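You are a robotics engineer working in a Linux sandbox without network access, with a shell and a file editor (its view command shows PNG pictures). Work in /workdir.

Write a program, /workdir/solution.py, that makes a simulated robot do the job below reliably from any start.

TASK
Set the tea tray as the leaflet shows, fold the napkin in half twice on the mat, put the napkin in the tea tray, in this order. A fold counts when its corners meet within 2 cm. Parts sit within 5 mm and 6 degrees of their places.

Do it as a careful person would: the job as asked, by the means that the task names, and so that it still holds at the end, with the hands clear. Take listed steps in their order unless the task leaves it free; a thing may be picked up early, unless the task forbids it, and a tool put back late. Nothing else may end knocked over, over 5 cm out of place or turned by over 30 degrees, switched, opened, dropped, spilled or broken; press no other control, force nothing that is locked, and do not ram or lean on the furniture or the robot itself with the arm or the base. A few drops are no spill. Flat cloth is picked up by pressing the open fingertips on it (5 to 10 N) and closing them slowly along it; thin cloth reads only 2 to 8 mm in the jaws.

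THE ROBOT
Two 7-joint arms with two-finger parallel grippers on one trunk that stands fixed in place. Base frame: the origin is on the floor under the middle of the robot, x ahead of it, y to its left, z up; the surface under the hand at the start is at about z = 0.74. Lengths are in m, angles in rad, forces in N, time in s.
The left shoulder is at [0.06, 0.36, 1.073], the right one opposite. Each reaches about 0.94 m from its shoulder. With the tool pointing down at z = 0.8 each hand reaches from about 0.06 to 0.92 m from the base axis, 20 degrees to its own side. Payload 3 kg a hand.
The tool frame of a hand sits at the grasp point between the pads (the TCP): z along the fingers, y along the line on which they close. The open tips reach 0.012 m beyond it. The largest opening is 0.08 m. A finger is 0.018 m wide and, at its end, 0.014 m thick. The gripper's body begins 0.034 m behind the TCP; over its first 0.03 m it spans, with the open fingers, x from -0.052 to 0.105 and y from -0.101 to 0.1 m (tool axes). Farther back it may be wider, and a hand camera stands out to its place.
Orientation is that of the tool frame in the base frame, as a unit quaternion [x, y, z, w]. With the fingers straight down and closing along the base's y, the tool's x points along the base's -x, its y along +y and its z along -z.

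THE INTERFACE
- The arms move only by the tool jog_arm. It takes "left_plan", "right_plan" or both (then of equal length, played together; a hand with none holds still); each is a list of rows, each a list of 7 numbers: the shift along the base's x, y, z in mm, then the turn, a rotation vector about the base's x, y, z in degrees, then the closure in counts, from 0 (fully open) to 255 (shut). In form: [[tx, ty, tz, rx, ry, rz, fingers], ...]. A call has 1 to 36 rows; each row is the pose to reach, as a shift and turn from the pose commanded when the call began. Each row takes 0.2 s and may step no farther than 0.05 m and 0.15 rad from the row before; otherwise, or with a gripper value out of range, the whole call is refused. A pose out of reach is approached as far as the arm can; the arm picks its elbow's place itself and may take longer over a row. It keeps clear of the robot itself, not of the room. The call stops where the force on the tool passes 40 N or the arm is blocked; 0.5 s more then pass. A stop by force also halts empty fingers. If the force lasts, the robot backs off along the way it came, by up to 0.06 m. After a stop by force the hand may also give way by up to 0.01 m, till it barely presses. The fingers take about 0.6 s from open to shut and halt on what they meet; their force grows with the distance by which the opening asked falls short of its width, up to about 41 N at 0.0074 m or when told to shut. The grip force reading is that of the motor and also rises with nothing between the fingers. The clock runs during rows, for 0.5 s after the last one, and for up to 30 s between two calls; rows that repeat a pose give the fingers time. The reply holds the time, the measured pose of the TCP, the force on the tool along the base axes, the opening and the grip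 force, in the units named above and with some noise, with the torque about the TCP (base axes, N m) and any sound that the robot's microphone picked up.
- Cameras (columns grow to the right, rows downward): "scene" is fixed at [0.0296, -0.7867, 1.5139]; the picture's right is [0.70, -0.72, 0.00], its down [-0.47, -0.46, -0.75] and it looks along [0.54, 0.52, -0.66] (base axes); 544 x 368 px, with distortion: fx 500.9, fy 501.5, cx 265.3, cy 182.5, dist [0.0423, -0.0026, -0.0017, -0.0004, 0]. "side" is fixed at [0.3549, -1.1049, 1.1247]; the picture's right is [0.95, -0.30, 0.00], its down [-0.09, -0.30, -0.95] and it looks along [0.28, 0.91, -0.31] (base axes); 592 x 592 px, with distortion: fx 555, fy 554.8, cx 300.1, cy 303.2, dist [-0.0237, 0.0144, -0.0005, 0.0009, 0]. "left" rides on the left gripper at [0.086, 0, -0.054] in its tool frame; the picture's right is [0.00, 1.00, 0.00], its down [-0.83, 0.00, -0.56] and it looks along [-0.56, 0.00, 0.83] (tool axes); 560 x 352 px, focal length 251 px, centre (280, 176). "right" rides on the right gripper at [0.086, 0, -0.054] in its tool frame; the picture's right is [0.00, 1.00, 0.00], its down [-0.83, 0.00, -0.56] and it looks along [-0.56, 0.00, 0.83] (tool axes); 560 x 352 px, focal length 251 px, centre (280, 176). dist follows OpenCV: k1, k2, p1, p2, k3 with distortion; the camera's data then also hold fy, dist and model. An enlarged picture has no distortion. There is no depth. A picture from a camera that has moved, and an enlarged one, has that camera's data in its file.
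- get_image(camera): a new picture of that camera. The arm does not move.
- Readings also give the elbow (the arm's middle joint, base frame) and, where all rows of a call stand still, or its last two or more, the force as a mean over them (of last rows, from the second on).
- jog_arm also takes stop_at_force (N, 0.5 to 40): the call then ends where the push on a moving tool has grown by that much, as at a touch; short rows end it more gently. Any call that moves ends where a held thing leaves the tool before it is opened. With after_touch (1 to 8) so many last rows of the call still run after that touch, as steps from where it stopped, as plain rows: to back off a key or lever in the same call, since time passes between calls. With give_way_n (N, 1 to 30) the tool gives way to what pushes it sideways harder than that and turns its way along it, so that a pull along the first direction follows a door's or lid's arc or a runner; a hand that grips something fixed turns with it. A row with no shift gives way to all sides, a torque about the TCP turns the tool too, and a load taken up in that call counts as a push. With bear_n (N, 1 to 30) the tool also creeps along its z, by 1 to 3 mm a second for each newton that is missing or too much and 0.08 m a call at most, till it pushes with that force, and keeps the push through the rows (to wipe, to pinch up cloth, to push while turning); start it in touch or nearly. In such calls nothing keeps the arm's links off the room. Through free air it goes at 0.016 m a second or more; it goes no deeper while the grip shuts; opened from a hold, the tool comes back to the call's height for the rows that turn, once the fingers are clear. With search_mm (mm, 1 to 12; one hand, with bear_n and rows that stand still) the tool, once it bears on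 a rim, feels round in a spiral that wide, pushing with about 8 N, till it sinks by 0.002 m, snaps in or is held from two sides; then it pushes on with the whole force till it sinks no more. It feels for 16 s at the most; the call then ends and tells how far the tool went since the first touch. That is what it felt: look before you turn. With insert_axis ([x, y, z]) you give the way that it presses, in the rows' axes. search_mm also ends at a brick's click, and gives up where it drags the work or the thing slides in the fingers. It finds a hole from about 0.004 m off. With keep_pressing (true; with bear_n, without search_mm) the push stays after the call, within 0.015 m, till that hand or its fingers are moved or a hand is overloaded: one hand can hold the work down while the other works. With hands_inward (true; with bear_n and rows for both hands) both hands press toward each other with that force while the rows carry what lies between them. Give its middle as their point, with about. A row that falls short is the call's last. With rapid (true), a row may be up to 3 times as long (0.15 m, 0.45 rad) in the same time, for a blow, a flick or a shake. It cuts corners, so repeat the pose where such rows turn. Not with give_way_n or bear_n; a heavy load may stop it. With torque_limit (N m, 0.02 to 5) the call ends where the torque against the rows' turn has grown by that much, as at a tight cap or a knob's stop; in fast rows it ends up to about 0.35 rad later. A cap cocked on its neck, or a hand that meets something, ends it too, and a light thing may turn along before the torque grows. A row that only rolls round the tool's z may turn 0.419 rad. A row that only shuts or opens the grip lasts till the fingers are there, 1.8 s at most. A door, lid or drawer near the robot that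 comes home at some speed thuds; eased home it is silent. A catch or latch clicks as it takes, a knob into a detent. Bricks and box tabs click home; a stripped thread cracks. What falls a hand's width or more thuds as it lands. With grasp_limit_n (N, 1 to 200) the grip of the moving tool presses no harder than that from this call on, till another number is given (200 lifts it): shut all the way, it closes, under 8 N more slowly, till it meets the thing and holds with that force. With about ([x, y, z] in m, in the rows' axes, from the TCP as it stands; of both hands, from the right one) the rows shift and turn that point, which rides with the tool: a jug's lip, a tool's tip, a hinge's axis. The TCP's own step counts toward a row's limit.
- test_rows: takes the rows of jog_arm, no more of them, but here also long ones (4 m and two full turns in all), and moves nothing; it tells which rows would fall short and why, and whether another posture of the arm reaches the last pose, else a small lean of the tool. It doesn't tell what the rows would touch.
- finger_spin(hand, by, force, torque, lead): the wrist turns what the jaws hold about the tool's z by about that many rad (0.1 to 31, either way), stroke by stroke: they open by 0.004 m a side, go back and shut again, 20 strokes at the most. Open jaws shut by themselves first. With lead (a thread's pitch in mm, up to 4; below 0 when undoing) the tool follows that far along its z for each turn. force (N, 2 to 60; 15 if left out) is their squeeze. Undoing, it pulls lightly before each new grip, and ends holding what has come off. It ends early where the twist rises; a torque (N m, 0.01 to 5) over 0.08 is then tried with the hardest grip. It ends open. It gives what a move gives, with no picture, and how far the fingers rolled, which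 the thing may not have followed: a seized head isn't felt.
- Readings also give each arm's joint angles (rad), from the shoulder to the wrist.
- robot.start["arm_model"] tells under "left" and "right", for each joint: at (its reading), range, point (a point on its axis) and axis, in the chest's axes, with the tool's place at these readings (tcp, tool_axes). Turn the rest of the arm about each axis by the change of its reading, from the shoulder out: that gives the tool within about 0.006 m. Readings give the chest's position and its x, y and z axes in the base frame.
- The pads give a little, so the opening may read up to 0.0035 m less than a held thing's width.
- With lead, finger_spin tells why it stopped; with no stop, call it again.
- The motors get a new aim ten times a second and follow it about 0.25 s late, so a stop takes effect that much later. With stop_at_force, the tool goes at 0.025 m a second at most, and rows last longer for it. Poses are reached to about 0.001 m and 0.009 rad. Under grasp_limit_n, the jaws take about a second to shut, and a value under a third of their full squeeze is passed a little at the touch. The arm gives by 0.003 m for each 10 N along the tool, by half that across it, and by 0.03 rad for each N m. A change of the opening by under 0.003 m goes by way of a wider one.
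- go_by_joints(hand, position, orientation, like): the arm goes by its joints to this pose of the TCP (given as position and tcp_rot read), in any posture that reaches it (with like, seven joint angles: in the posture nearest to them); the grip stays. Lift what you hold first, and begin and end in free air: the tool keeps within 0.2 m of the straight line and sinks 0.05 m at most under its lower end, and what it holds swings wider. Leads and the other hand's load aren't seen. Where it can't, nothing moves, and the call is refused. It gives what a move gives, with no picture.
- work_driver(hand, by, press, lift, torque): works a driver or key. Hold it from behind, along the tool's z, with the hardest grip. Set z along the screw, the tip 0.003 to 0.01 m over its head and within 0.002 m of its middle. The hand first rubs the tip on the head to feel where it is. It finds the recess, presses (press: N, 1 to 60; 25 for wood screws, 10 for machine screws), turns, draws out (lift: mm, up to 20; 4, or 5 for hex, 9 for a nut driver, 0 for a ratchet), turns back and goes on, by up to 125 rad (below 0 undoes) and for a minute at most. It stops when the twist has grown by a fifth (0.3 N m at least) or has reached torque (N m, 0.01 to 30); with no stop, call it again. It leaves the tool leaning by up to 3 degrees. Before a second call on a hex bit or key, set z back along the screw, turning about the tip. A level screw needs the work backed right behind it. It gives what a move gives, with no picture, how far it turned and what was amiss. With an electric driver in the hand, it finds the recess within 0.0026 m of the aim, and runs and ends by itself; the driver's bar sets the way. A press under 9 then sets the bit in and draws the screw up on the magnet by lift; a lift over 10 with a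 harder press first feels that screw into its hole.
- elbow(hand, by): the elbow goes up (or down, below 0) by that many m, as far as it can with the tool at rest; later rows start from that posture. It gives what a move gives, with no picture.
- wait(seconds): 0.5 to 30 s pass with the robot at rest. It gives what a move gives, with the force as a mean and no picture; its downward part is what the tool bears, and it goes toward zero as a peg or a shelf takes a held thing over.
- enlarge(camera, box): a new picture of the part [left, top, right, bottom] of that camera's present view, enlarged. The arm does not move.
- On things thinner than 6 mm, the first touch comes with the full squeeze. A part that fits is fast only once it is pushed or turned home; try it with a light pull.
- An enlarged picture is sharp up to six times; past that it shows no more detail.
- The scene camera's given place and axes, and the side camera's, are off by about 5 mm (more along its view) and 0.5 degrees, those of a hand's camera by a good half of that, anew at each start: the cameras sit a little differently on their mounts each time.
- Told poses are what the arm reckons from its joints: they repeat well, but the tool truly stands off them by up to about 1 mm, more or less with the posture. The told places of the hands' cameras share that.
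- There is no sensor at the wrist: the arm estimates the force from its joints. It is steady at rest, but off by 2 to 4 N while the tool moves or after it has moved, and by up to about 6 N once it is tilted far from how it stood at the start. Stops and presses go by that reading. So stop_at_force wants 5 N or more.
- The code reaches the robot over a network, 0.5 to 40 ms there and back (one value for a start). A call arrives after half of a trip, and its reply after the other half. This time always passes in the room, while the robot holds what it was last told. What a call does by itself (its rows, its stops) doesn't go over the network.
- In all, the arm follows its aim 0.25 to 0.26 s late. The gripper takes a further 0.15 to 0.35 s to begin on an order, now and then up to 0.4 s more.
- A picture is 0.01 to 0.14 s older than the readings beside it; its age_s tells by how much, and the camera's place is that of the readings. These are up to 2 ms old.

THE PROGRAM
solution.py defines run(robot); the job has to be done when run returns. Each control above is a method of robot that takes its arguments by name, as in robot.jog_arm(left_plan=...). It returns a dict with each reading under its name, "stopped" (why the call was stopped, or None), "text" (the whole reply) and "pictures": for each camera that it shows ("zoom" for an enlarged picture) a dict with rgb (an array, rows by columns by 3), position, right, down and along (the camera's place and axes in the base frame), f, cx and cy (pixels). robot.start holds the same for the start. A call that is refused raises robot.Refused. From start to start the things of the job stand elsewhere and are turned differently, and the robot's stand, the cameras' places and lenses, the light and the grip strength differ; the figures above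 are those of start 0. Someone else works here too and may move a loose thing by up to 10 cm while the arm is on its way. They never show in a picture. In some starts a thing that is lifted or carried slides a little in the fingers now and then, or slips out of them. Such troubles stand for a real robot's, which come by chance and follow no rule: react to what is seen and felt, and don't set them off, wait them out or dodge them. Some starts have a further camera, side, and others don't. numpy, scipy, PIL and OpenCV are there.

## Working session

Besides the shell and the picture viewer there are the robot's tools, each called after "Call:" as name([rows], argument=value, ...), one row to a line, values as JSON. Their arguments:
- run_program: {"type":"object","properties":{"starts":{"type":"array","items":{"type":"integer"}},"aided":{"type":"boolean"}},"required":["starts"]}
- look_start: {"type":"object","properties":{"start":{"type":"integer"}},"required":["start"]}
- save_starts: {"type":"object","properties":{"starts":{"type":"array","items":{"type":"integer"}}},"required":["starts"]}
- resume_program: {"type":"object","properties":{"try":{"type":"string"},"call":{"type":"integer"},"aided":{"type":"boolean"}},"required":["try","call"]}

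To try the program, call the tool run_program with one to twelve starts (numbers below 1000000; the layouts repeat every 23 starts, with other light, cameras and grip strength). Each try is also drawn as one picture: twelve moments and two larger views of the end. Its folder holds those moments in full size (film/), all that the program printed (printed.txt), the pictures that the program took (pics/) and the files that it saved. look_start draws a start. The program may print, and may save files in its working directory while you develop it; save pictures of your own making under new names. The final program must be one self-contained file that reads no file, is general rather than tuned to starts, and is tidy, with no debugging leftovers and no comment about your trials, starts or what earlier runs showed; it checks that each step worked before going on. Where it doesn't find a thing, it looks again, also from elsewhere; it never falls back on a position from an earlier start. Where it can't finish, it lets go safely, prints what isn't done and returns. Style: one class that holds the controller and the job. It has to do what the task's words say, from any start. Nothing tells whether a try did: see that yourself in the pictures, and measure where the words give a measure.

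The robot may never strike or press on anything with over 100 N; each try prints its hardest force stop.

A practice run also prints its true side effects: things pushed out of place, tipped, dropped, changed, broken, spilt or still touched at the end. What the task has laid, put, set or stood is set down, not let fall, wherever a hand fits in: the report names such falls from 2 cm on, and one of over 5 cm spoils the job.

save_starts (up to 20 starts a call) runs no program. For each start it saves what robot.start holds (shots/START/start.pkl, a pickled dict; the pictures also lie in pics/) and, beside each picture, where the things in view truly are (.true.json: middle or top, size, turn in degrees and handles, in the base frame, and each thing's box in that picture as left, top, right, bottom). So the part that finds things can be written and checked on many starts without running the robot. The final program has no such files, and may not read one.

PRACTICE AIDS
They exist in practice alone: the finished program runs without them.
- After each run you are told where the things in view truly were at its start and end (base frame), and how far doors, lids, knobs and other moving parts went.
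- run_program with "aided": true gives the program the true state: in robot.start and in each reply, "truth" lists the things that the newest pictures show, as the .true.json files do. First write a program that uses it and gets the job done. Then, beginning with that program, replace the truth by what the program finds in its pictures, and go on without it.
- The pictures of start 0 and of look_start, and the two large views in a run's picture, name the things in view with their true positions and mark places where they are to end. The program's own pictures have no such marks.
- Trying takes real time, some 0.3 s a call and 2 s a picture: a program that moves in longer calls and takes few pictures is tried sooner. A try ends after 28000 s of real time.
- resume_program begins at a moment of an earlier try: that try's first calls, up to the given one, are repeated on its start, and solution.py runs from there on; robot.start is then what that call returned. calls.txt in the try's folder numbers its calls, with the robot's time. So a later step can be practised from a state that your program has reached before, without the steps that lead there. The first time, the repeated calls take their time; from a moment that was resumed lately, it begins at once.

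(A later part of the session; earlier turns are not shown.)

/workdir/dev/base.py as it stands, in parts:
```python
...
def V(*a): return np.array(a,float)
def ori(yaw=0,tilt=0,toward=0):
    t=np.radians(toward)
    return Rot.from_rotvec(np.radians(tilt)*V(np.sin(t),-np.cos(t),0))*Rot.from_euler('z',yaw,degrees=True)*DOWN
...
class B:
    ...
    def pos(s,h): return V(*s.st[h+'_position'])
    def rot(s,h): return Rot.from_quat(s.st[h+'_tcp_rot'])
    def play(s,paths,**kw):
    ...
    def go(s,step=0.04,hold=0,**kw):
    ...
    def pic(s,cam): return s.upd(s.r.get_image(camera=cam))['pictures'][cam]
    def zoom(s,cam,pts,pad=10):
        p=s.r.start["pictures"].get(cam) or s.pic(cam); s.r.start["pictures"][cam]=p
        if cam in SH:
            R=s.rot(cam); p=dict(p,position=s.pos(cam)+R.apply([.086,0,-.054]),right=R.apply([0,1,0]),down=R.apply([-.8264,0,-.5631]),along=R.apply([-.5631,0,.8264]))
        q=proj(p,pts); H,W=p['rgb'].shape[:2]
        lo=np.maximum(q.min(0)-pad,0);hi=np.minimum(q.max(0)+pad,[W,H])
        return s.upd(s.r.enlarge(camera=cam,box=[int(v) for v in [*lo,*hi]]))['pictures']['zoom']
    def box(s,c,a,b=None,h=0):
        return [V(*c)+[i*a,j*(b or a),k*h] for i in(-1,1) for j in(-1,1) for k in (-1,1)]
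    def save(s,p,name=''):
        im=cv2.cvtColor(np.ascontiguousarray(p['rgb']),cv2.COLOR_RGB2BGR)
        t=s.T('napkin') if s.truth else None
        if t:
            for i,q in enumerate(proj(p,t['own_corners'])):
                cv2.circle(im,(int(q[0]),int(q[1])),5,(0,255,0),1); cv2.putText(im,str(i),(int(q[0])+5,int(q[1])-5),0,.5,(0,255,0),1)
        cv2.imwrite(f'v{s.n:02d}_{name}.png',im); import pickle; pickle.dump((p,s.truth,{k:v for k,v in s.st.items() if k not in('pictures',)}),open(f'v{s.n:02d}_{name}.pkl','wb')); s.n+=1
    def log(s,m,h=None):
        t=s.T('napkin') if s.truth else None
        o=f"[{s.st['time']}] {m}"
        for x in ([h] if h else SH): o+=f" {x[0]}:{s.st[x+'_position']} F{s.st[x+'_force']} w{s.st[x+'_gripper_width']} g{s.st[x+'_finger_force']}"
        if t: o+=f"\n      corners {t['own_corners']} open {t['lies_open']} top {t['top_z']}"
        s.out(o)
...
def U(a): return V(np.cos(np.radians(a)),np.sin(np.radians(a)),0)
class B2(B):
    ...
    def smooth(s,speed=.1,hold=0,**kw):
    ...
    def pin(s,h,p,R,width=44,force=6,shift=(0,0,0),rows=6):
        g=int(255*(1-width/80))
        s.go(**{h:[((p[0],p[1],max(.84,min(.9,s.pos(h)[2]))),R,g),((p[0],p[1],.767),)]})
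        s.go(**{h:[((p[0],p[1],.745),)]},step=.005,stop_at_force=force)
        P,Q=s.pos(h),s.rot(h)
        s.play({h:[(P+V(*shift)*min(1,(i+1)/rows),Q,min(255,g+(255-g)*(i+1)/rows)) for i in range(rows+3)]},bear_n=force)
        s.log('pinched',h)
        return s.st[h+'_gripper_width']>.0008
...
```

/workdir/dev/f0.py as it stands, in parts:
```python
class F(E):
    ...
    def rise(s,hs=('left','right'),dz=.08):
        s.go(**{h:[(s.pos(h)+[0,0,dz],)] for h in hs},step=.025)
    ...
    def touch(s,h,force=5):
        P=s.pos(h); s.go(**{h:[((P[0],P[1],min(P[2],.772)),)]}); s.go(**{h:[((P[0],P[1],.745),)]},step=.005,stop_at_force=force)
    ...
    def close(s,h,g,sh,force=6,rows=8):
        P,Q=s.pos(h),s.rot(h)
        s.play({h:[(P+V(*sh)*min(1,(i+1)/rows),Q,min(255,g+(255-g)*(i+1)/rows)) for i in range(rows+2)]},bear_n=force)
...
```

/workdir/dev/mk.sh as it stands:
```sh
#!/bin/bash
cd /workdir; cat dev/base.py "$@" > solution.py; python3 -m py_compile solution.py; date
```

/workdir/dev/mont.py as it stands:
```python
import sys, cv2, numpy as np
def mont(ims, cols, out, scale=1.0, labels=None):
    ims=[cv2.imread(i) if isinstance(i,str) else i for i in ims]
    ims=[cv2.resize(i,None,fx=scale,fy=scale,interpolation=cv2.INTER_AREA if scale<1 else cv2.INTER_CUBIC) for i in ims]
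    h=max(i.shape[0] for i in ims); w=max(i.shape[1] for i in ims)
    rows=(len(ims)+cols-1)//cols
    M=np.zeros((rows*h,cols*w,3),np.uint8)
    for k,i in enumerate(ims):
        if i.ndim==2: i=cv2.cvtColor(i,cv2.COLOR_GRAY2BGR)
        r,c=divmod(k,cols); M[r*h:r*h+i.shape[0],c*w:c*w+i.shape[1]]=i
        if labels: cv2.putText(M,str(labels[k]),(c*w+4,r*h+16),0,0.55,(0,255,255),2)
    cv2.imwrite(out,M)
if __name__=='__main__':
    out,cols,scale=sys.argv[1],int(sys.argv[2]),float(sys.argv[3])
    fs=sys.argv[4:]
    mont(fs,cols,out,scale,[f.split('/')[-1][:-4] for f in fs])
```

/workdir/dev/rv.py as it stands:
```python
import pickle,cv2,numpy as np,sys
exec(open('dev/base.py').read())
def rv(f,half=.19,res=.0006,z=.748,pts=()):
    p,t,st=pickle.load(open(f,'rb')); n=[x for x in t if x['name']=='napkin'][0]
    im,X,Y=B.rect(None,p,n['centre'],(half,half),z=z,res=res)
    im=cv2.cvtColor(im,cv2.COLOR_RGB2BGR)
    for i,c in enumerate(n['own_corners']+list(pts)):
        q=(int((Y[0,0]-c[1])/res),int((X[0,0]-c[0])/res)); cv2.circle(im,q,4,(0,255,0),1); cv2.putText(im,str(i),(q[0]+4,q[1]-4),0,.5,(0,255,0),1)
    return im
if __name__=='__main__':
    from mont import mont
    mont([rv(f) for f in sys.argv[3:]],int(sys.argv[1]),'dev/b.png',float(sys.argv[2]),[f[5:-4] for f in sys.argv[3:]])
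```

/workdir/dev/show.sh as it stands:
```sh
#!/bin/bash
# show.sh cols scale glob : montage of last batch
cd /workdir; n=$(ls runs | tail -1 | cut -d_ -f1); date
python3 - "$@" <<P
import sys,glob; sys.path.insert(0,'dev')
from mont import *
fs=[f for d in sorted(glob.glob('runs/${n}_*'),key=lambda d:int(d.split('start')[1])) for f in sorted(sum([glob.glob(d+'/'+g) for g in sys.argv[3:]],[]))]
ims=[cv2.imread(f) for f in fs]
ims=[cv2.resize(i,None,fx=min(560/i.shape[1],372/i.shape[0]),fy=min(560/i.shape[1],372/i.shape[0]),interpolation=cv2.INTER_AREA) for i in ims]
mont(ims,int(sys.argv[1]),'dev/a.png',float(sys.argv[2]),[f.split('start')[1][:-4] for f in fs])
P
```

View /workdir/dev/a.png

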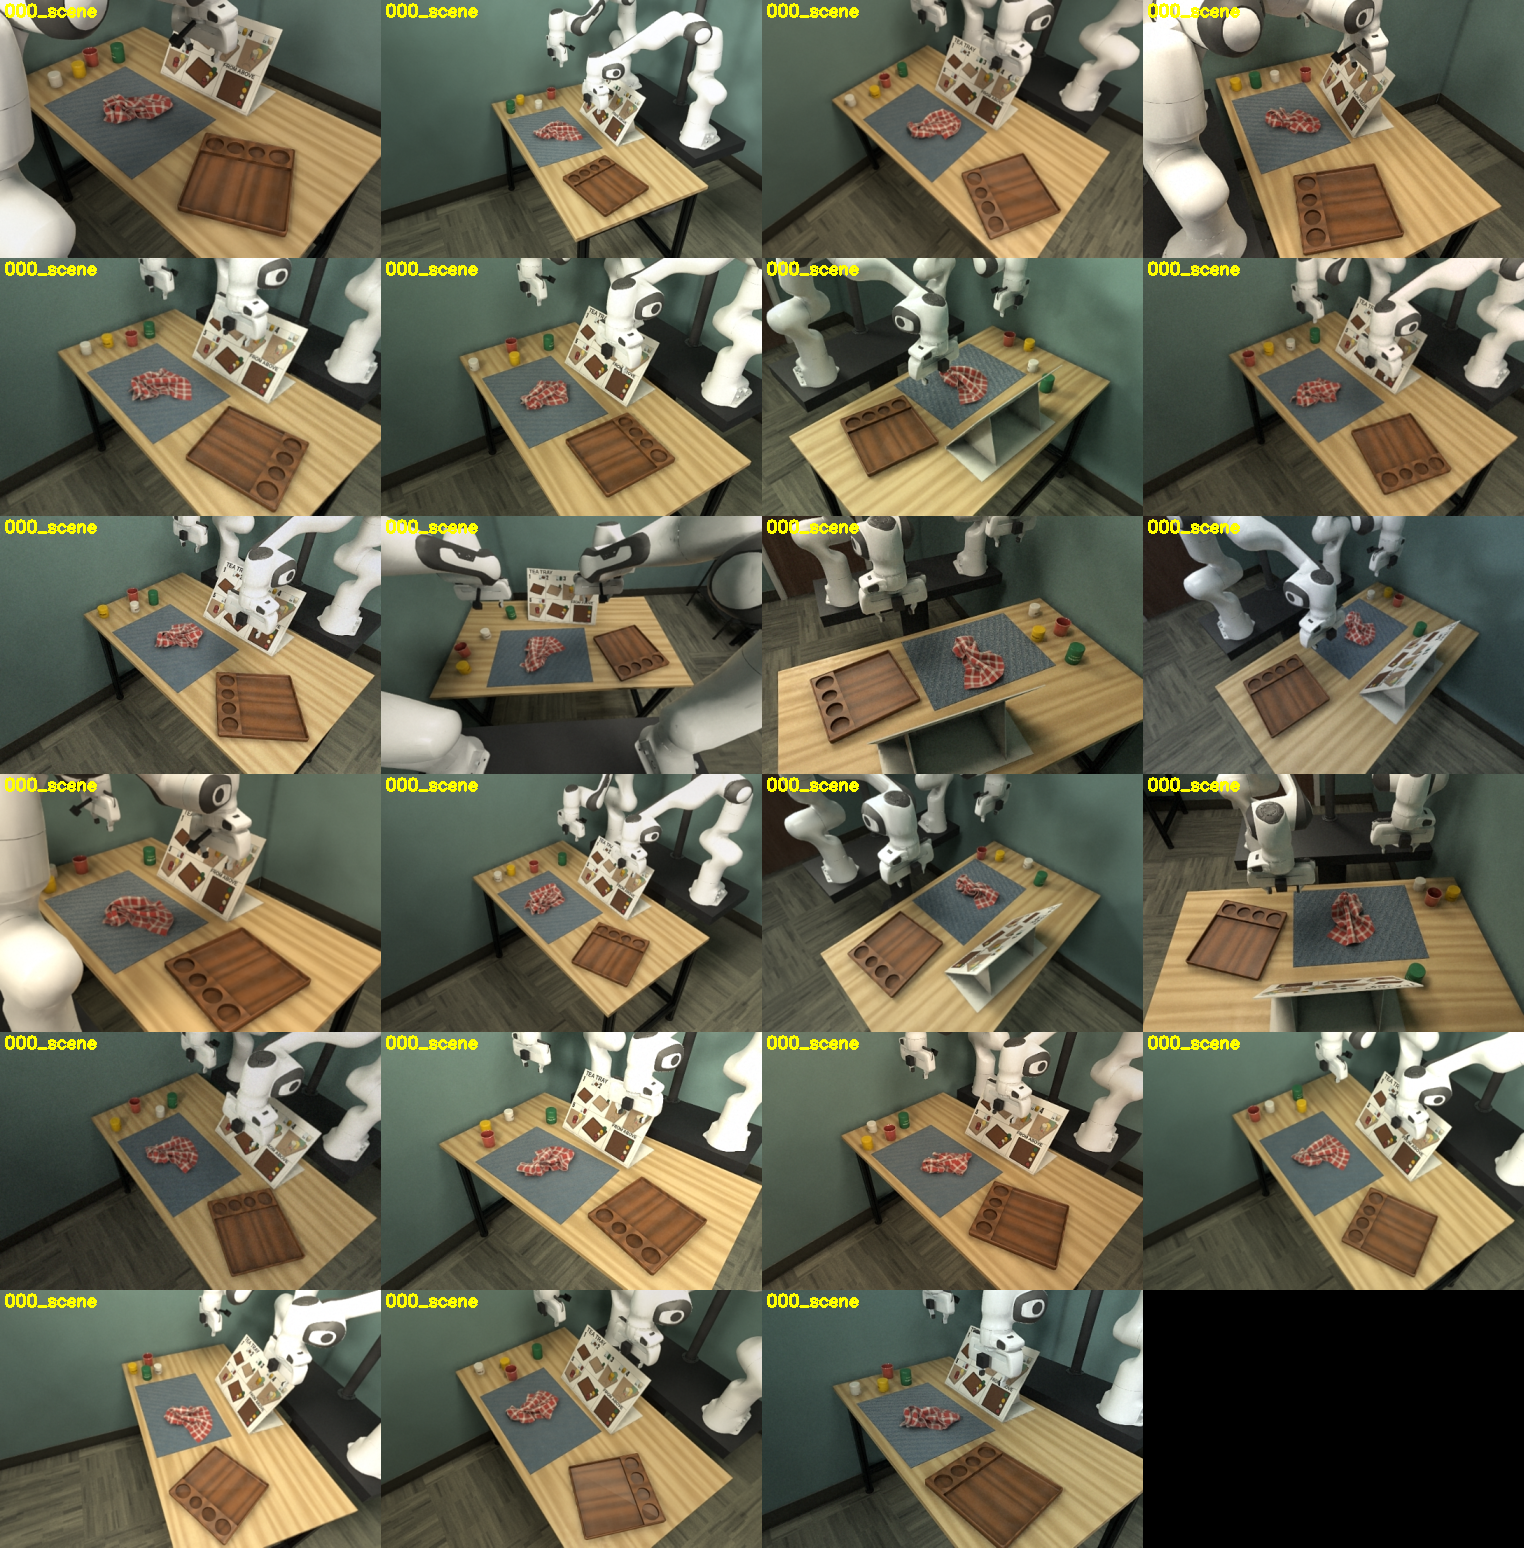

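```bash
cd /workdir && python3 - <<'P'
import json,glob,pickle,numpy as np
for i in list(range(23))+[23,24,25,29,32]:
    T={}
    for f in glob.glob(f'shots/{i}/pics/*.true.json'):
        for t in json.load(open(f))['things']:
            T[t['name']+('_top' if 'top' in t else '')]=t
    st=pickle.load(open(f'shots/{i}/start.pkl','rb'))
    g=lambda n:(T[n].get('centre') or T[n]['top'])[:2] if n in T else None
    print(i,'mat',g('mat_top'),T['mat_top']['yaw'],'tray',g('tea tray'),T['tea tray']['yaw'],'leaf',g('tea tray leaflet'),T['tea tray leaflet']['yaw'],'nap',g('napkin'),'tins',g('tea caddy'),g('sugar tin'),g('milk powder tin'),g('enamel cup'),'ch',[round(v,3) for v in st['chest position']] if 'chest position' in st else '')
print([k for k in st])
print(st['arm_model'])
P
```

```text
0 mat [0.57, 0.045] -90.0 tray [0.597, -0.429] 28.0 leaf [0.925, -0.056] -87.0 nap [0.58, 0.03] tins [0.768, 0.355] [0.587, 0.372] [0.488, 0.379] [0.672, 0.409] ch [-0.0, 0.0, 1.073]
1 mat [0.73, -0.045] 90.0 tray [0.684, 0.454] -78.0 leaf [0.378, 0.017] 91.0 nap [0.728, -0.033] tins [0.867, -0.374] [0.777, -0.448] [0.691, -0.345] [0.564, -0.432] ch [0.0, -0.0, 1.073]
2 mat [0.73, -0.095] 90.0 tray [0.731, 0.409] -26.0 leaf [0.416, -0.03] 91.0 nap [0.714, -0.052] tins [0.552, -0.464] [0.766, -0.436] [0.892, -0.476] [0.677, -0.463] ch [-0.0, -0.0, 1.073]Traceback (most recent call last):
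  File "<stdin>", line 9, in <module>
KeyError: 'mat_top'
```

```bash
cd /workdir && python3 - <<'P'
import json,glob,pickle,numpy as np
for i in list(range(23))+[23,24,25,29,32]:
    T={}
    for f in glob.glob(f'shots/{i}/pics/*.true.json'):
        for t in json.load(open(f))['things']:
            T[t['name']+('_top' if 'top' in t else '')]=t
    st=pickle.load(open(f'shots/{i}/start.pkl','rb'))
    g=lambda n:'%.2f,%.2f'%tuple((T[n].get('centre') or T[n]['top'])[:2]) if n in T else None
    y=lambda n:int(T[n]['yaw']) if n in T else None
    print(i,'mat',g('mat_top'),y('mat_top'),'tray',g('tea tray'),y('tea tray'),'leaf',g('tea tray leaflet'),y('tea tray leaflet'),'nap',g('napkin'),'tins',g('tea caddy'),g('sugar tin'),g('milk powder tin'),g('enamel cup'),'L',np.round(st['left_position'],2),'R',np.round(st['right_position'],2))
print([k for k in st])
print(st['arm_model'])
P
```

```text
0 mat 0.57,0.04 -90 tray 0.60,-0.43 28 leaf 0.93,-0.06 -87 nap 0.58,0.03 tins 0.77,0.35 0.59,0.37 0.49,0.38 0.67,0.41 L [0.52 0.31 1.08] R [ 0.66 -0.22  1.04]
1 mat 0.73,-0.04 90 tray 0.68,0.45 -78 leaf 0.38,0.02 91 nap 0.73,-0.03 tins 0.87,-0.37 0.78,-0.45 0.69,-0.34 0.56,-0.43 L [0.59 0.15 0.98] R [ 0.61 -0.23  1.08]
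2 mat 0.73,-0.10 90 tray 0.73,0.41 -26 leaf 0.42,-0.03 91 nap 0.71,-0.05 tins 0.55,-0.46 0.77,-0.44 0.89,-0.48 0.68,-0.46 L [0.52 0.14 1.09] R [ 0.46 -0.31  1.07]
3 mat None None tray 0.44,-0.40 165 leaf 0.74,0.06 -95 nap 0.42,0.07 tins 0.38,0.41 0.28,0.43 0.48,0.42 0.62,0.36 L [0.61 0.31 1.08] R [ 0.63 -0.14  1.06]
4 mat 0.73,-0.10 90 tray 0.70,0.38 105 leaf 0.39,0.06 93 nap 0.75,-0.07 tins 0.54,-0.42 0.74,-0.47 0.85,-0.48 0.64,-0.41 L [0.55 0.15 1.01] R [ 0.52 -0.35  0.99]
5 mat None None tray 0.64,0.39 179 leaf 0.39,-0.01 98 nap 0.74,-0.02 tins 0.52,-0.36 0.73,-0.33 0.92,-0.39 0.70,-0.44 L [0.6  0.27 1.06] R [ 0.63 -0.28  1.08]
6 mat 0.52,0.10 -90 tray 0.55,-0.34 167 leaf 0.86,-0.03 -93 nap 0.52,0.08 tins 0.82,0.32 0.59,0.52 0.70,0.39 0.48,0.49 L [0.53 0.38 1.  ] R [ 0.64 -0.18  0.99]
7 mat 0.73,-0.04 90 tray 0.69,0.43 73 leaf 0.39,-0.02 93 nap 0.77,-0.02 tins 0.53,-0.36 0.78,-0.41 0.66,-0.38 0.90,-0.40 L [0.64 0.22 1.  ] R [ 0.63 -0.26  0.99]
8 mat 0.73,-0.10 90 tray 0.73,0.39 -45 leaf 0.39,0.07 92 nap 0.71,-0.09 tins 0.61,-0.41 0.87,-0.49 0.73,-0.42 0.68,-0.51 L [0.65 0.24 0.98] R [ 0.46 -0.28  1.07]
9 mat 0.52,0.10 -90 tray 0.51,-0.37 -162 leaf 0.85,-0.03 -99 nap 0.50,0.11 tins 0.83,0.29 0.43,0.46 0.66,0.41 0.54,0.50 L [0.56 0.29 1.04] R [ 0.58 -0.17  1.04]
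10 mat 0.67,0.04 -90 tray 0.68,-0.40 -83 leaf 1.00,-0.20 -94 nap 0.69,0.02 tins 0.86,0.37 0.70,0.32 0.55,0.41 0.71,0.43 L [0.47 0.28 1.08] R [ 0.64 -0.24  1.  ]
11 mat 0.52,0.10 -90 tray 0.55,-0.40 172 leaf 0.87,0.04 -88 nap 0.50,0.12 tins 0.77,0.34 0.45,0.49 0.39,0.40 0.55,0.46 L [0.51 0.27 1.05] R [ 0.6  -0.21  0.98]
12 mat 0.47,0.04 -90 tray 0.54,-0.43 173 leaf 0.81,-0.04 -92 nap 0.47,-0.01 tins 0.77,0.29 0.33,0.35 0.38,0.45 0.50,0.41 L [0.53 0.23 1.  ] R [ 0.62 -0.25  1.01]
13 mat 0.78,-0.14 90 tray 0.76,0.34 -158 leaf 0.44,0.02 88 nap 0.80,-0.16 tins 0.48,-0.40 0.80,-0.51 0.89,-0.51 0.67,-0.45 L [0.51 0.16 1.02] R [ 0.5  -0.29  1.  ]
14 mat 0.67,0.04 -90 tray 0.67,-0.43 -84 leaf 1.00,-0.15 -95 nap 0.66,0.07 tins 0.88,0.38 0.60,0.39 0.75,0.45 0.51,0.33 L [0.56 0.27 1.06] R [ 0.64 -0.28  1.06]
15 mat 0.57,0.04 -90 tray 0.61,-0.41 161 leaf 0.91,-0.07 -90 nap 0.54,0.02 tins 0.83,0.21 0.48,0.47 0.41,0.35 0.49,0.38 L [0.49 0.19 1.04] R [ 0.62 -0.21  1.01]
16 mat 0.73,-0.04 90 tray 0.69,0.42 -111 leaf 0.38,0.14 88 nap 0.75,-0.08 tins 0.54,-0.36 0.87,-0.38 0.64,-0.33 0.73,-0.44 L [0.63 0.23 1.07] R [ 0.5  -0.2   1.06]
17 mat 0.73,-0.14 90 tray 0.70,0.31 -9 leaf 0.40,-0.07 83 nap 0.73,-0.15 tins 0.46,-0.37 0.74,-0.54 0.59,-0.55 0.80,-0.45 L [0.52 0.1  1.  ] R [ 0.52 -0.42  1.04]
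18 mat 0.73,-0.04 90 tray 0.70,0.41 -68 leaf 0.37,0.10 90 nap 0.71,-0.01 tins 0.66,-0.38 0.90,-0.35 0.81,-0.46 0.77,-0.34 L [0.52 0.14 0.99] R [ 0.61 -0.28  1.06]
19 mat 0.73,-0.20 90 tray 0.69,0.28 -62 leaf 0.37,-0.06 89 nap 0.73,-0.21 tins 0.60,-0.60 0.63,-0.51 0.77,-0.60 0.86,-0.59 L [0.48 0.04 0.99] R [ 0.53 -0.39  1.  ]
20 mat 0.73,-0.20 90 tray 0.71,0.28 28 leaf 0.37,-0.14 89 nap 0.72,-0.12 tins 0.83,-0.50 0.90,-0.57 0.75,-0.53 0.79,-0.62 L [0.41 0.06 1.07] R [ 0.49 -0.42  1.03]
21 mat 0.73,-0.14 90 tray 0.69,0.35 158 leaf 0.42,-0.07 88 nap 0.75,-0.17 tins 0.53,-0.49 0.71,-0.50 0.84,-0.55 0.72,-0.42 L [0.41 0.05 1.07] R [ 0.5  -0.37  1.04]
22 mat 0.73,-0.10 90 tray 0.76,0.37 -82 leaf 0.39,-0.08 89 nap 0.73,-0.04 tins 0.64,-0.40 0.76,-0.40 0.88,-0.44 0.68,-0.52 L [0.63 0.19 1.  ] R [ 0.49 -0.32  1.06]
23 mat 0.57,0.04 -90 tray 0.60,-0.43 28 leaf 0.93,-0.06 -87 nap 0.58,0.03 tins 0.77,0.35 0.59,0.37 0.49,0.38 0.67,0.41 L [0.58 0.28 0.98] R [ 0.56 -0.21  1.03]
24 mat 0.73,-0.04 90 tray 0.68,0.46 -78 leaf 0.38,0.02 91 nap 0.73,-0.03 tins 0.87,-0.37 0.78,-0.45 0.69,-0.34 0.56,-0.43 L [0.6  0.22 1.07] R [ 0.58 -0.29  1.  ]
25 mat 0.73,-0.10 90 tray 0.73,0.41 -26 leaf 0.42,-0.03 91 nap 0.71,-0.05 tins 0.55,-0.46 0.77,-0.44 0.89,-0.48 0.68,-0.46 L [0.56 0.17 1.01] R [ 0.47 -0.32  1.06]
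29 mat 0.52,0.10 -90 tray 0.55,-0.34 167 leaf 0.86,-0.03 -93 nap 0.52,0.08 tins 0.82,0.32 0.59,0.52 0.70,0.39 0.48,0.49 L [0.45 0.29 1.  ] R [ 0.58 -0.19  0.98]
32 mat 0.52,0.10 -90 tray 0.51,-0.37 -162 leaf 0.85,-0.03 -99 nap 0.50,0.11 tins 0.83,0.29 0.43,0.46 0.66,0.41 0.54,0.50 L [0.6  0.35 1.  ] R [ 0.62 -0.15  1.05]
['stopped', 'text', 'time', 'left_position', 'left_tcp_rot', 'left_force', 'left_torque', 'left_gripper_width', 'left_finger_force', 'left_joint angles', 'left_elbow', 'right_position', 'right_tcp_rot', 'right_force', 'right_torque', 'right_gripper_width', 'right_finger_force', 'right_joint angles', 'right_elbow', 'chest position', 'chest axes', 'pictures', 'arm_model']
{'left': {'at': [0.01798, 0.05306, 0.00105, 2.20575, -0.00017, 0.88314, 0.01972], 'range': [[-2.86234, 2.86234], [-1.72788, 1.72788], [-2.86234, 2.86234], [0.10472, 3.03687], [-2.86234, 2.86234], [-0.57596, 3.12414], [-3.64774, 2.07694]], 'point': [[0.06, 0.36, 0.0], [0.06, 0.36, 0.0], [0.0767, 0.3597, 0.3156], [0.1591, 0.3581, 0.3112], [0.5081, 0.3515, 0.1311], [0.5081, 0.3515, 0.1311], [0.5961, 0.3498, 0.0241]], 'axis': [[0.0, 0.0, -1.0], [0.018, 0.9998, 0.0], [-0.053, 0.001, -0.9986], [0.0191, 0.9998, -0.0001], [-0.7724, 0.0148, 0.6349], [0.0192, 0.9998, 0.0001], [0.0002, -0.0001, 1.0]], 'slides': [False, False, False, False, False, False, False], 'tcp': [0.596, 0.3498, -0.0759], 'tool_axes': [[-1.0, -0.0005, 0.0002], [-0.0005, 1.0, 0.0001], [-0.0002, 0.0001, -1.0]]}, 'right': {'at': [0.2885, 0.16249, 0.08081, 1.9134, -0.01484, 1.06605, 0.37682], 'range': [[-2.86234, 2.86234], [-1.72788, 1.72788], [-2.86234, 2.86234], [0.10472, 3.03687], [-2.86234, 2.86234], [-0.57596, 3.12414], [-3.64774, 2.07694]], 'point': [[0.06, -0.36, 0.0], [0.06, -0.36, 0.0], [0.109, -0.3455, 0.3118], [0.1849, -0.316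, 0.2985], [0.5352, -0.1792, 0.1851], [0.5352, -0.1792, 0.1851], [0.6171, -0.147, 0.0781]], 'axis': [[0.0, 0.0, 1.0], [-0.2845, 0.9587, 0.0], [0.1551, 0.046, 0.9868], [-0.36, 0.9329, 0.0131], [0.8144, 0.321, -0.4835], [-0.3666, 0.9304, 0.0001], [0.0001, 0.0002, -1.0]], 'slides': [False, False, False, False, False, False, False], 'tcp': [0.6171, -0.1469, -0.0219], 'tool_axes': [[-1.0, 0.0014, -0.0001], [0.0014, 1.0, 0.0002], [0.0001, 0.0002, -1.0]]}}
```

```bash
cd /workdir && tail -8 runs/029_start9/log.txt; tail -3 runs/029_start9/calls.txt; ls runs/029_start9; cat > dev/t1.py <<'P'
def run(robot):
    s=F(robot); m=s.m; h='right'
    s.pic('right')
    tr=V(.546,-.358,0); d=U(-162+90)
    print(s.T('tea tray'))
    s.go(right=[((.54,.1,.95),ori(90)),((.54,.1,.95),ori(180))])
    s.pin(h,(.54,.238),ori(180),44,force=7,rows=7)
    s.save(s.pic(h),'grip')
    P=s.pos(h)
    s.smooth(right=[(P+[0,-.03,.06],),(P+[0,-.10,.17],),(P+[0,-.14,.21],)],speed=.07,hold=3)
    s.log('hang'); s.save(s.zoom('scene',s.box(s.pos(h)-[0,0,.08],.13,.13,.13)),'hang')
    a=-162+90
    R=ori(180+(a+90))
    s.smooth(right=[(tr-.22*d+[0,0,.97],R)],hold=2)
    s.save(s.zoom('scene',s.box(s.pos(h)-[0,0,.08],.13,.13,.13)),'hang2')
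    s.smooth(right=[(tr-.19*d+[0,0,.915],),(tr-.10*d+[0,0,.895],),(tr+.04*d+[0,0,.79],),(tr+.08*d+[0,0,.772],)],speed=.07)
    s.log('landed'); s.save(s.pic(h),'land')
    s.play({h:[(s.pos(h),s.rot(h),255-i*20) for i in range(1,7)]})
    s.rise((h,))
    s.go(right=[((tr[0]-.08,tr[1],1.0),ori(90)),((tr[0]-.05,tr[1],1.0),ori(0,-20,0),0)])
    p=s.zoom('right',s.box(tr+[0,0,.75],.16)); s.save(p,'tray'); s.log('tray')
P
dev/mk.sh dev/f0.py dev/t1.py; python3 dev/rv.py 1 1.0 runs/029_start9/v*fold2.pkl
```

```text
[291.0] pinched l:[0.6163, 0.0907, 0.7582] F[0.3, 1.6, 7.1] w0.0037 g21.9 r:[0.4627, 0.0839, 0.7588] F[-0.9, -0.9, 7.0] w0.0038 g21.7
      corners [[0.467, -0.068, 0.744], [0.487, -0.055, 0.759], [0.465, 0.236, 0.744], [0.451, 0.233, 0.744]] open 0.46 top 0.764
[296.3] hang l:[0.6151, -0.0116, 0.9365] F[-0.4, 0.5, -1.7] w0.0018 g22.1 r:[0.4623, -0.0183, 0.9362] F[-1.4, -0.6, 0.0] w0.0037 g21.6
      corners [[0.46, -0.034, 0.769], [0.486, -0.043, 0.784], [0.47, -0.01, 0.771], [0.456, -0.006, 0.77]] open 0.08 top 0.942
[301.5] landed l:[0.6153, 0.2275, 0.7703] F[0.8, 0.3, 0.4] w0.0019 g22.1 r:[0.4624, 0.2217, 0.7706] F[-3.1, -0.6, -0.6] w0.0037 g21.8
      corners [[0.462, 0.07, 0.745], [0.486, 0.081, 0.761], [0.474, 0.08, 0.744], [0.461, 0.076, 0.744]] open 0.25 top 0.774
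[311.0] fold2 r:[0.4997, -0.0257, 1.0504] F[-0.2, -0.5, -0.3] w0.08 g0.1
      corners [[0.462, 0.071, 0.745], [0.486, 0.083, 0.761], [0.474, 0.082, 0.744], [0.462, 0.077, 0.744]] open 0.26 top 0.767
140 311.0 s jog_arm
141 311.1 s get_image
142 311.1 s enlarge
calls.txt
film
film.png
log.txt
pics
printed.txt
solution.py
v00_down.pkl
v00_down.png
v01_pinched.pkl
v01_pinched.png
v02_hang.pkl
v02_hang.png
v03_landed.pkl
v03_landed.png
v04_fold2.pkl
v04_fold2.png
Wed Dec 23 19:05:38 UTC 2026
```

View /workdir/dev/b.png

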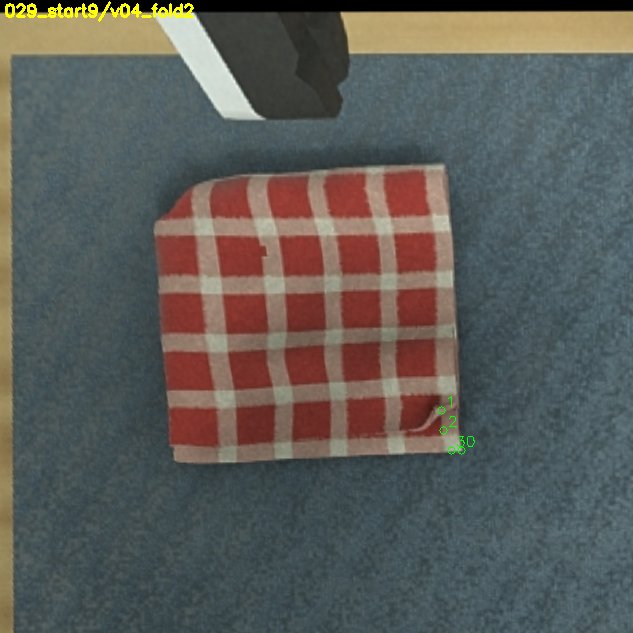

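```bash
cd /workdir && sed -i 's/(.54,.238)/(.543,.242)/' dev/t1.py && dev/mk.sh dev/f0.py dev/t1.py
```

```text
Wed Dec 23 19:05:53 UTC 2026
```

Call:
resume_program(try="029_start9", call=142, aided=true)

```text
start 9: the program ran to its end; ended at 354 s after 18 calls; force stops 0; side effects: none; picture: runs/030_start9/film.png
truly, at the start (base frame, m): tea tray middle [0.512, -0.371, 0.751], turned -162.0 degrees; tea caddy middle [0.826, 0.295, 0.776], turned -46.0 degrees; sugar tin middle [0.432, 0.463, 0.767], turned 3.0 degrees; milk powder tin middle [0.66, 0.414, 0.765], turned -51.0 degrees; enamel cup middle [0.539, 0.498, 0.771], turned 101.0 degrees; napkin middle [0.502, 0.113, 0.76], its own corners [[0.448, 0.207, 0.744], [0.479, 0.094, 0.744], [0.543, -0.033, 0.744], [0.547, 0.193, 0.744]], 31% lying open; mat top [0.52, 0.095, 0.743], turned -90.0 degrees; tea tray top [0.548, -0.36, 0.746], turned -162.0 degrees; tea tray leaflet middle [0.849, -0.033, 0.873], turned -99.0 degrees
truly, at the end (base frame, m): tea tray middle [0.512, -0.371, 0.751], turned -162.0 degrees; tea caddy middle [0.826, 0.295, 0.776], turned -46.0 degrees; sugar tin middle [0.432, 0.463, 0.767], turned 3.0 degrees; milk powder tin middle [0.66, 0.414, 0.765], turned -51.0 degrees; enamel cup middle [0.539, 0.498, 0.771], turned 101.0 degrees; napkin middle [0.556, -0.374, 0.754], its own corners [[0.463, -0.307, 0.747], [0.567, -0.342, 0.747], [0.45, -0.314, 0.748], [0.447, -0.315, 0.747]], 25% lying open; mat top [0.52, 0.095, 0.743], turned -90.0 degrees; tea tray top [0.548, -0.36, 0.746], turned -162.0 degrees
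{'name': 'tea tray', 'centre': [0.512, -0.371, 0.751], 'size': [0.3, 0.28, 0.022], 'yaw': -162.0, 'tilt': 0, 'foot_top_z': [0.74, 0.762]}
```

```bash
cd /workdir && cat runs/030_start9/log.txt; dev/show.sh 3 1.0 'v*.png'
```

```text
  stopped: stopped in row 4 (right hand): the force on the tool changed
[328.9] pinched r:[0.5442, 0.2429, 0.7615] F[-2.8, 1.1, 8.1] w0.0078 g20.1
      corners [[0.467, 0.08, 0.745], [0.498, 0.12, 0.758], [0.473, 0.082, 0.744], [0.465, 0.081, 0.745]] open 0.25 top 0.777
[334.1] hang l:[0.4994, 0.4192, 1.0503] F[1.1, -0.9, -1.0] w0.0378 g0.1 r:[0.5436, 0.102, 0.9666] F[0.1, 0.1, -0.6] w0.0027 g8.6
      corners [[0.482, 0.092, 0.781], [0.551, 0.042, 0.825], [0.477, 0.099, 0.788], [0.472, 0.097, 0.785]] open 0.09 top 0.969
[344.1] landed l:[0.4994, 0.4193, 1.0503] F[1.5, 0.2, -0.6] w0.0378 g0.0 r:[0.5715, -0.4344, 0.7722] F[-2.1, 0.0, 0.4] w0.0027 g8.0
      corners [[0.463, -0.307, 0.747], [0.567, -0.342, 0.747], [0.45, -0.314, 0.748], [0.447, -0.315, 0.747]] open 0.24 top 0.782
[353.5] tray l:[0.4993, 0.4194, 1.0503] F[0.2, 1.4, -0.6] w0.0378 g0.2 r:[0.4959, -0.3572, 1.0001] F[0.3, 0.8, 1.5] w0.0798 g0.0
      corners [[0.463, -0.307, 0.747], [0.567, -0.342, 0.747], [0.45, -0.314, 0.748], [0.447, -0.315, 0.747]] open 0.25 top 0.779
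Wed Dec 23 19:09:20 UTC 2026
```

View /workdir/dev/a.png

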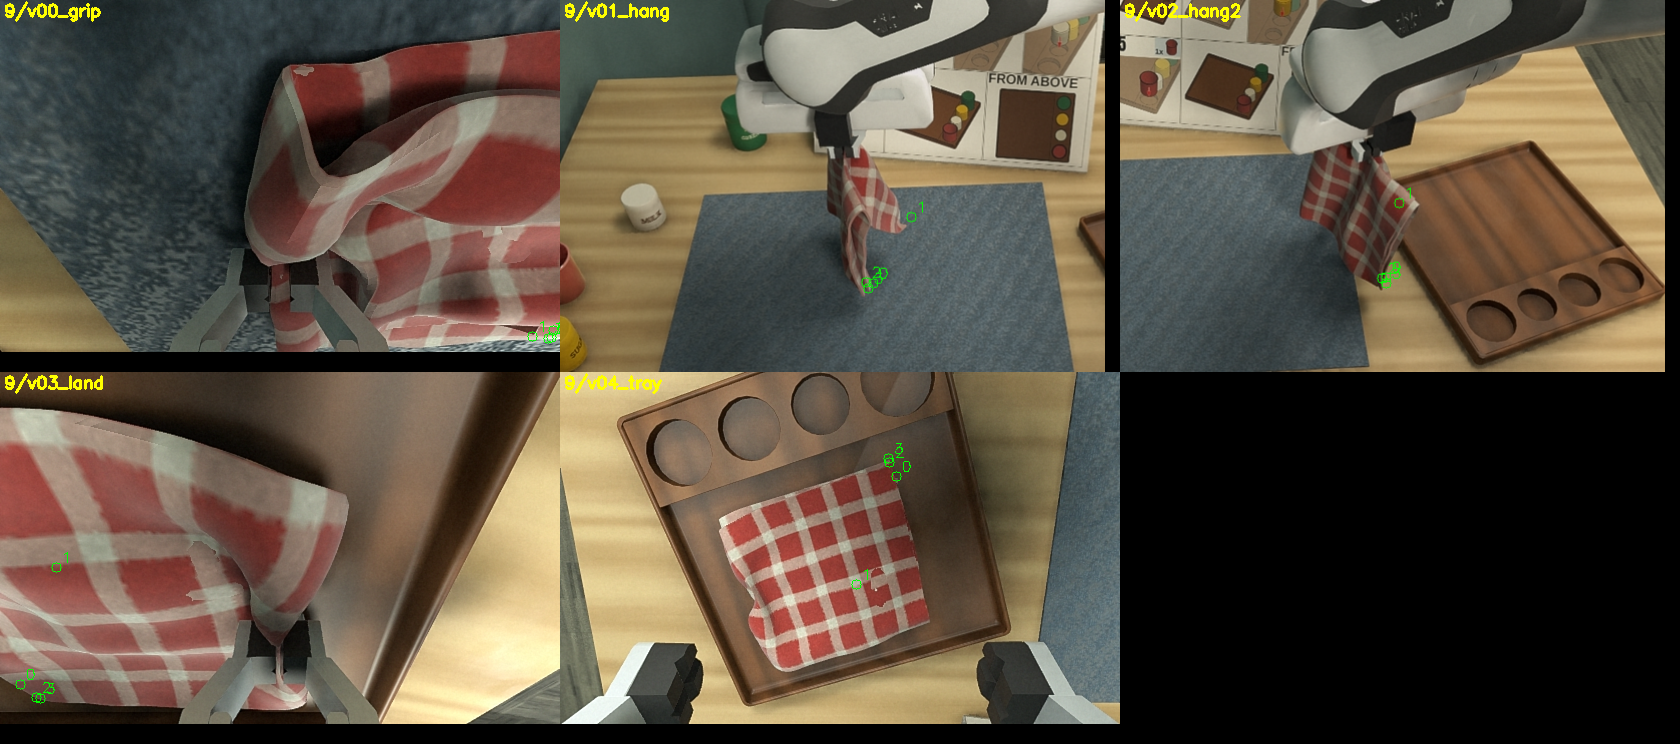

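```bash
cd /workdir && cat > dev/t1.py <<'P'
def run(robot):
    s=F(robot); m=s.m; h='right'
    s.pic('right')
    tr=V(.546,-.358,0); d=U(-162+90)
    w=54; g=255*(1-w/80); e=.248
    s.go(right=[((.54,.1,.95),ori(0),g),((.543,e+.008-w/2000,.85),),((.543,e+.008-w/2000,.78),)])
    s.touch(h,6); s.save(s.pic(h),'down')
    s.close(h,g,(0,-w/2000,0),force=6)
    s.log('pinched',h); s.save(s.pic(h),'grip')
    P=s.pos(h)
    s.smooth(right=[(P+[0,.01,.04],),(P+[0,-.03,.14],),(P+[0,-.10,.21],)],speed=.07,hold=3)
    s.log('hang',h); s.save(s.zoom('scene',s.box(s.pos(h)-[0,0,.08],.13,.13,.13)),'hang')
    R=ori(180+18)
    s.smooth(right=[(V(.5,-.05,.97),ori(90)),(tr-.22*d+[0,0,.97],R)],hold=2)
    s.save(s.zoom('scene',s.box(s.pos(h)-[0,0,.08],.13,.13,.13)),'hang2'); s.log('hang2',h)
    s.smooth(right=[(tr-.19*d+[0,0,.90],),(tr-.10*d+[0,0,.88],),(tr+.03*d+[0,0,.785],),(tr+.07*d+[0,0,.768],)],speed=.07)
    s.log('landed',h); s.save(s.pic(h),'land')
    s.play({h:[(s.pos(h)+d*.004*i,s.rot(h),255-i*25) for i in range(1,7)]})
    s.rise((h,))
    s.go(right=[((tr[0]-.08,tr[1],1.0),ori(90)),((tr[0]-.05,tr[1],1.0),ori(0,-20,0),0)])
    p=s.zoom('right',s.box(tr+[0,0,.75],.16)); s.save(p,'tray'); s.log('tray',h)
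P
dev/mk.sh dev/f0.py dev/t1.py
```

```text
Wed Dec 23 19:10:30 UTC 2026
```

Call:
resume_program(try="029_start9", call=142, aided=true)

```text
start 9: the program ran to its end; ended at 349 s after 20 calls; force stops 0; side effects: none; picture: runs/031_start9/film.png
truly, at the start (base frame, m): tea tray middle [0.512, -0.371, 0.751], turned -162.0 degrees; tea caddy middle [0.826, 0.295, 0.776], turned -46.0 degrees; sugar tin middle [0.432, 0.463, 0.767], turned 3.0 degrees; milk powder tin middle [0.66, 0.414, 0.765], turned -51.0 degrees; enamel cup middle [0.539, 0.498, 0.771], turned 101.0 degrees; napkin middle [0.502, 0.113, 0.76], its own corners [[0.448, 0.207, 0.744], [0.479, 0.094, 0.744], [0.543, -0.033, 0.744], [0.547, 0.193, 0.744]], 31% lying open; mat top [0.52, 0.095, 0.743], turned -90.0 degrees; tea tray top [0.548, -0.36, 0.746], turned -162.0 degrees; tea tray leaflet middle [0.849, -0.033, 0.873], turned -99.0 degrees
truly, at the end (base frame, m): tea tray middle [0.512, -0.371, 0.751], turned -162.0 degrees; tea caddy middle [0.826, 0.295, 0.776], turned -46.0 degrees; sugar tin middle [0.432, 0.463, 0.767], turned 3.0 degrees; milk powder tin middle [0.66, 0.414, 0.765], turned -51.0 degrees; enamel cup middle [0.539, 0.498, 0.771], turned 101.0 degrees; napkin middle [0.548, -0.369, 0.751], its own corners [[0.581, -0.256, 0.747], [0.552, -0.3, 0.762], [0.606, -0.269, 0.748], [0.595, -0.258, 0.747]], 27% lying open; mat top [0.52, 0.095, 0.743], turned -90.0 degrees; tea tray top [0.548, -0.36, 0.746], turned -162.0 degrees
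```

```bash
cd /workdir && cat runs/031_start9/log.txt; dev/show.sh 3 1.0 'v*.png'
```

```text
  stopped: stopped in row 5 (right hand): the force on the tool changed
[318.9] pinched r:[0.5433, 0.2044, 0.7578] F[-3.2, 3.3, 4.7] w0.0027 g21.6
      corners [[0.467, 0.061, 0.744], [0.499, 0.093, 0.761], [0.473, 0.076, 0.744], [0.464, 0.068, 0.744]] open 0.22 top 0.778
[323.9] hang r:[0.543, 0.1025, 0.964] F[-2.0, 0.3, -0.7] w0.0026 g21.7
      corners [[0.479, 0.072, 0.794], [0.523, 0.062, 0.828], [0.465, 0.107, 0.802], [0.475, 0.094, 0.794]] open 0.08 top 0.974
[334.0] hang2 r:[0.4779, -0.148, 0.9698] F[0.2, 0.2, -0.8] w0.0026 g22.1
      corners [[0.536, -0.098, 0.801], [0.484, -0.1, 0.834], [0.565, -0.134, 0.813], [0.545, -0.117, 0.8]] open 0.09 top 0.978
[340.1] landed r:[0.5678, -0.425, 0.7677] F[-1.1, 0.2, 0.6] w0.0026 g22.0
      corners [[0.581, -0.253, 0.747], [0.55, -0.299, 0.764], [0.606, -0.266, 0.748], [0.595, -0.254, 0.747]] open 0.24 top 0.794
[349.4] tray r:[0.4965, -0.358, 1.0] F[-1.6, -0.9, 0.2] w0.08 g0.0
      corners [[0.581, -0.256, 0.747], [0.552, -0.3, 0.762], [0.606, -0.269, 0.748], [0.595, -0.258, 0.747]] open 0.27 top 0.785
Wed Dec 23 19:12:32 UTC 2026
```

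View /workdir/dev/a.png

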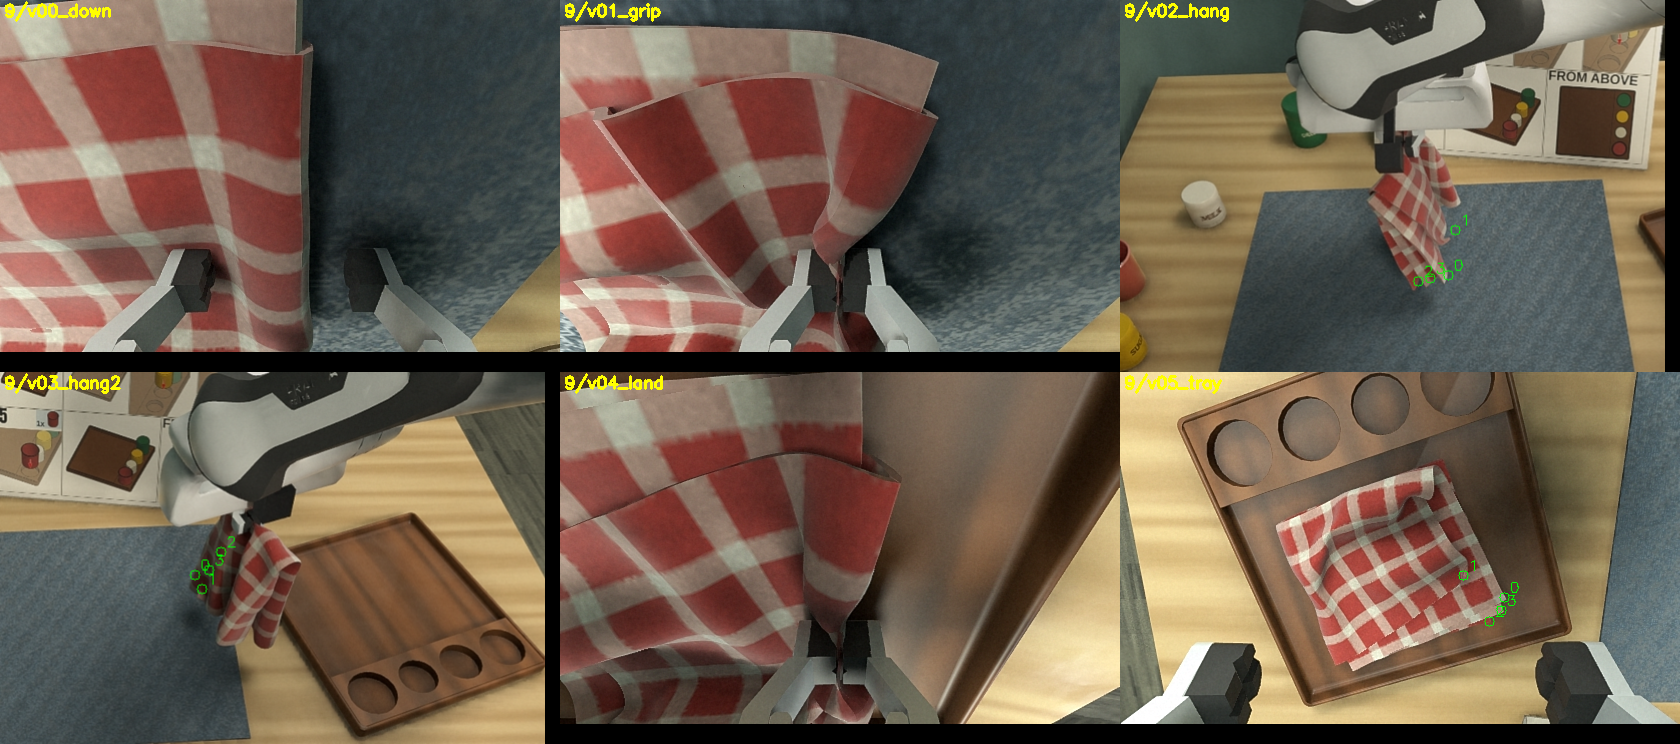

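```bash
cd /workdir && cat > dev/t1.py <<'P'
def run(robot):
    s=F(robot); m=s.m; h='right'
    s.pic('right')
    tr=V(.548,-.36,0); ty=-162
    c=V(.462,.071,0); a=46; q=c+.037*U(a)
    s.go(right=[((q[0],q[1],.95),ori(a),0),((q[0],q[1],.78),)])
    s.touch(h,6); s.save(s.pic(h),'down')
    s.close(h,0,(0,0,0),force=6,rows=10)
    s.log('pinched',h); s.save(s.pic(h),'grip')
    P=s.pos(h)
    s.smooth(right=[(P-.01*U(a)+[0,0,.04],),(P+.04*U(a)+[0,0,.14],),(P+.10*U(a)+[0,0,.24],)],speed=.07,hold=3)
    s.log('hang',h); s.save(s.zoom('scene',s.box(s.pos(h)-[0,0,.1],.13,.13,.13)),'hang')
    b=ty+135; d=U(b)
    R=ori(b+180)
    s.smooth(right=[(V(.5,-.05,1.0),ori(100)),(tr-.15*d+[0,0,.99],R)],hold=2)
    s.save(s.zoom('scene',s.box(s.pos(h)-[0,0,.1],.13,.13,.13)),'hang2'); s.log('hang2',h)
    s.smooth(right=[(tr-.14*d+[0,0,.955],),(tr-.08*d+[0,0,.925],),(tr+.05*d+[0,0,.80],),(tr+.09*d+[0,0,.768],)],speed=.07)
    s.log('landed',h); s.save(s.pic(h),'land')
    s.play({h:[(s.pos(h),s.rot(h),255-i*25) for i in range(1,7)]})
    s.rise((h,))
    s.go(right=[((tr[0]-.08,tr[1],1.0),ori(90)),((tr[0]-.05,tr[1],1.0),ori(0,-20,0),0)])
    p=s.zoom('right',s.box(tr+[0,0,.75],.16)); s.save(p,'tray'); s.log('tray',h)
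P
dev/mk.sh dev/f0.py dev/t1.py
```

```text
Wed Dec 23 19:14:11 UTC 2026
```

Call:
resume_program(try="029_start9", call=142, aided=true)

```text
start 9: the program ran to its end; ended at 349 s after 19 calls; force stops 0; side effects: none; picture: runs/032_start9/film.png
truly, at the start (base frame, m): tea tray middle [0.512, -0.371, 0.751], turned -162.0 degrees; tea caddy middle [0.826, 0.295, 0.776], turned -46.0 degrees; sugar tin middle [0.432, 0.463, 0.767], turned 3.0 degrees; milk powder tin middle [0.66, 0.414, 0.765], turned -51.0 degrees; enamel cup middle [0.539, 0.498, 0.771], turned 101.0 degrees; napkin middle [0.502, 0.113, 0.76], its own corners [[0.448, 0.207, 0.744], [0.479, 0.094, 0.744], [0.543, -0.033, 0.744], [0.547, 0.193, 0.744]], 31% lying open; mat top [0.52, 0.095, 0.743], turned -90.0 degrees; tea tray top [0.548, -0.36, 0.746], turned -162.0 degrees; tea tray leaflet middle [0.849, -0.033, 0.873], turned -99.0 degrees
truly, at the end (base frame, m): tea tray middle [0.512, -0.371, 0.751], turned -162.0 degrees; tea caddy middle [0.826, 0.295, 0.776], turned -46.0 degrees; sugar tin middle [0.432, 0.463, 0.767], turned 3.0 degrees; milk powder tin middle [0.66, 0.414, 0.765], turned -51.0 degrees; enamel cup middle [0.539, 0.498, 0.771], turned 101.0 degrees; napkin middle [0.518, -0.313, 0.758], its own corners [[0.664, -0.423, 0.747], [0.65, -0.403, 0.774], [0.358, -0.319, 0.749], [0.363, -0.325, 0.747]], 35% lying open; mat top [0.52, 0.095, 0.743], turned -90.0 degrees; tea tray top [0.548, -0.36, 0.746], turned -162.0 degrees
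```

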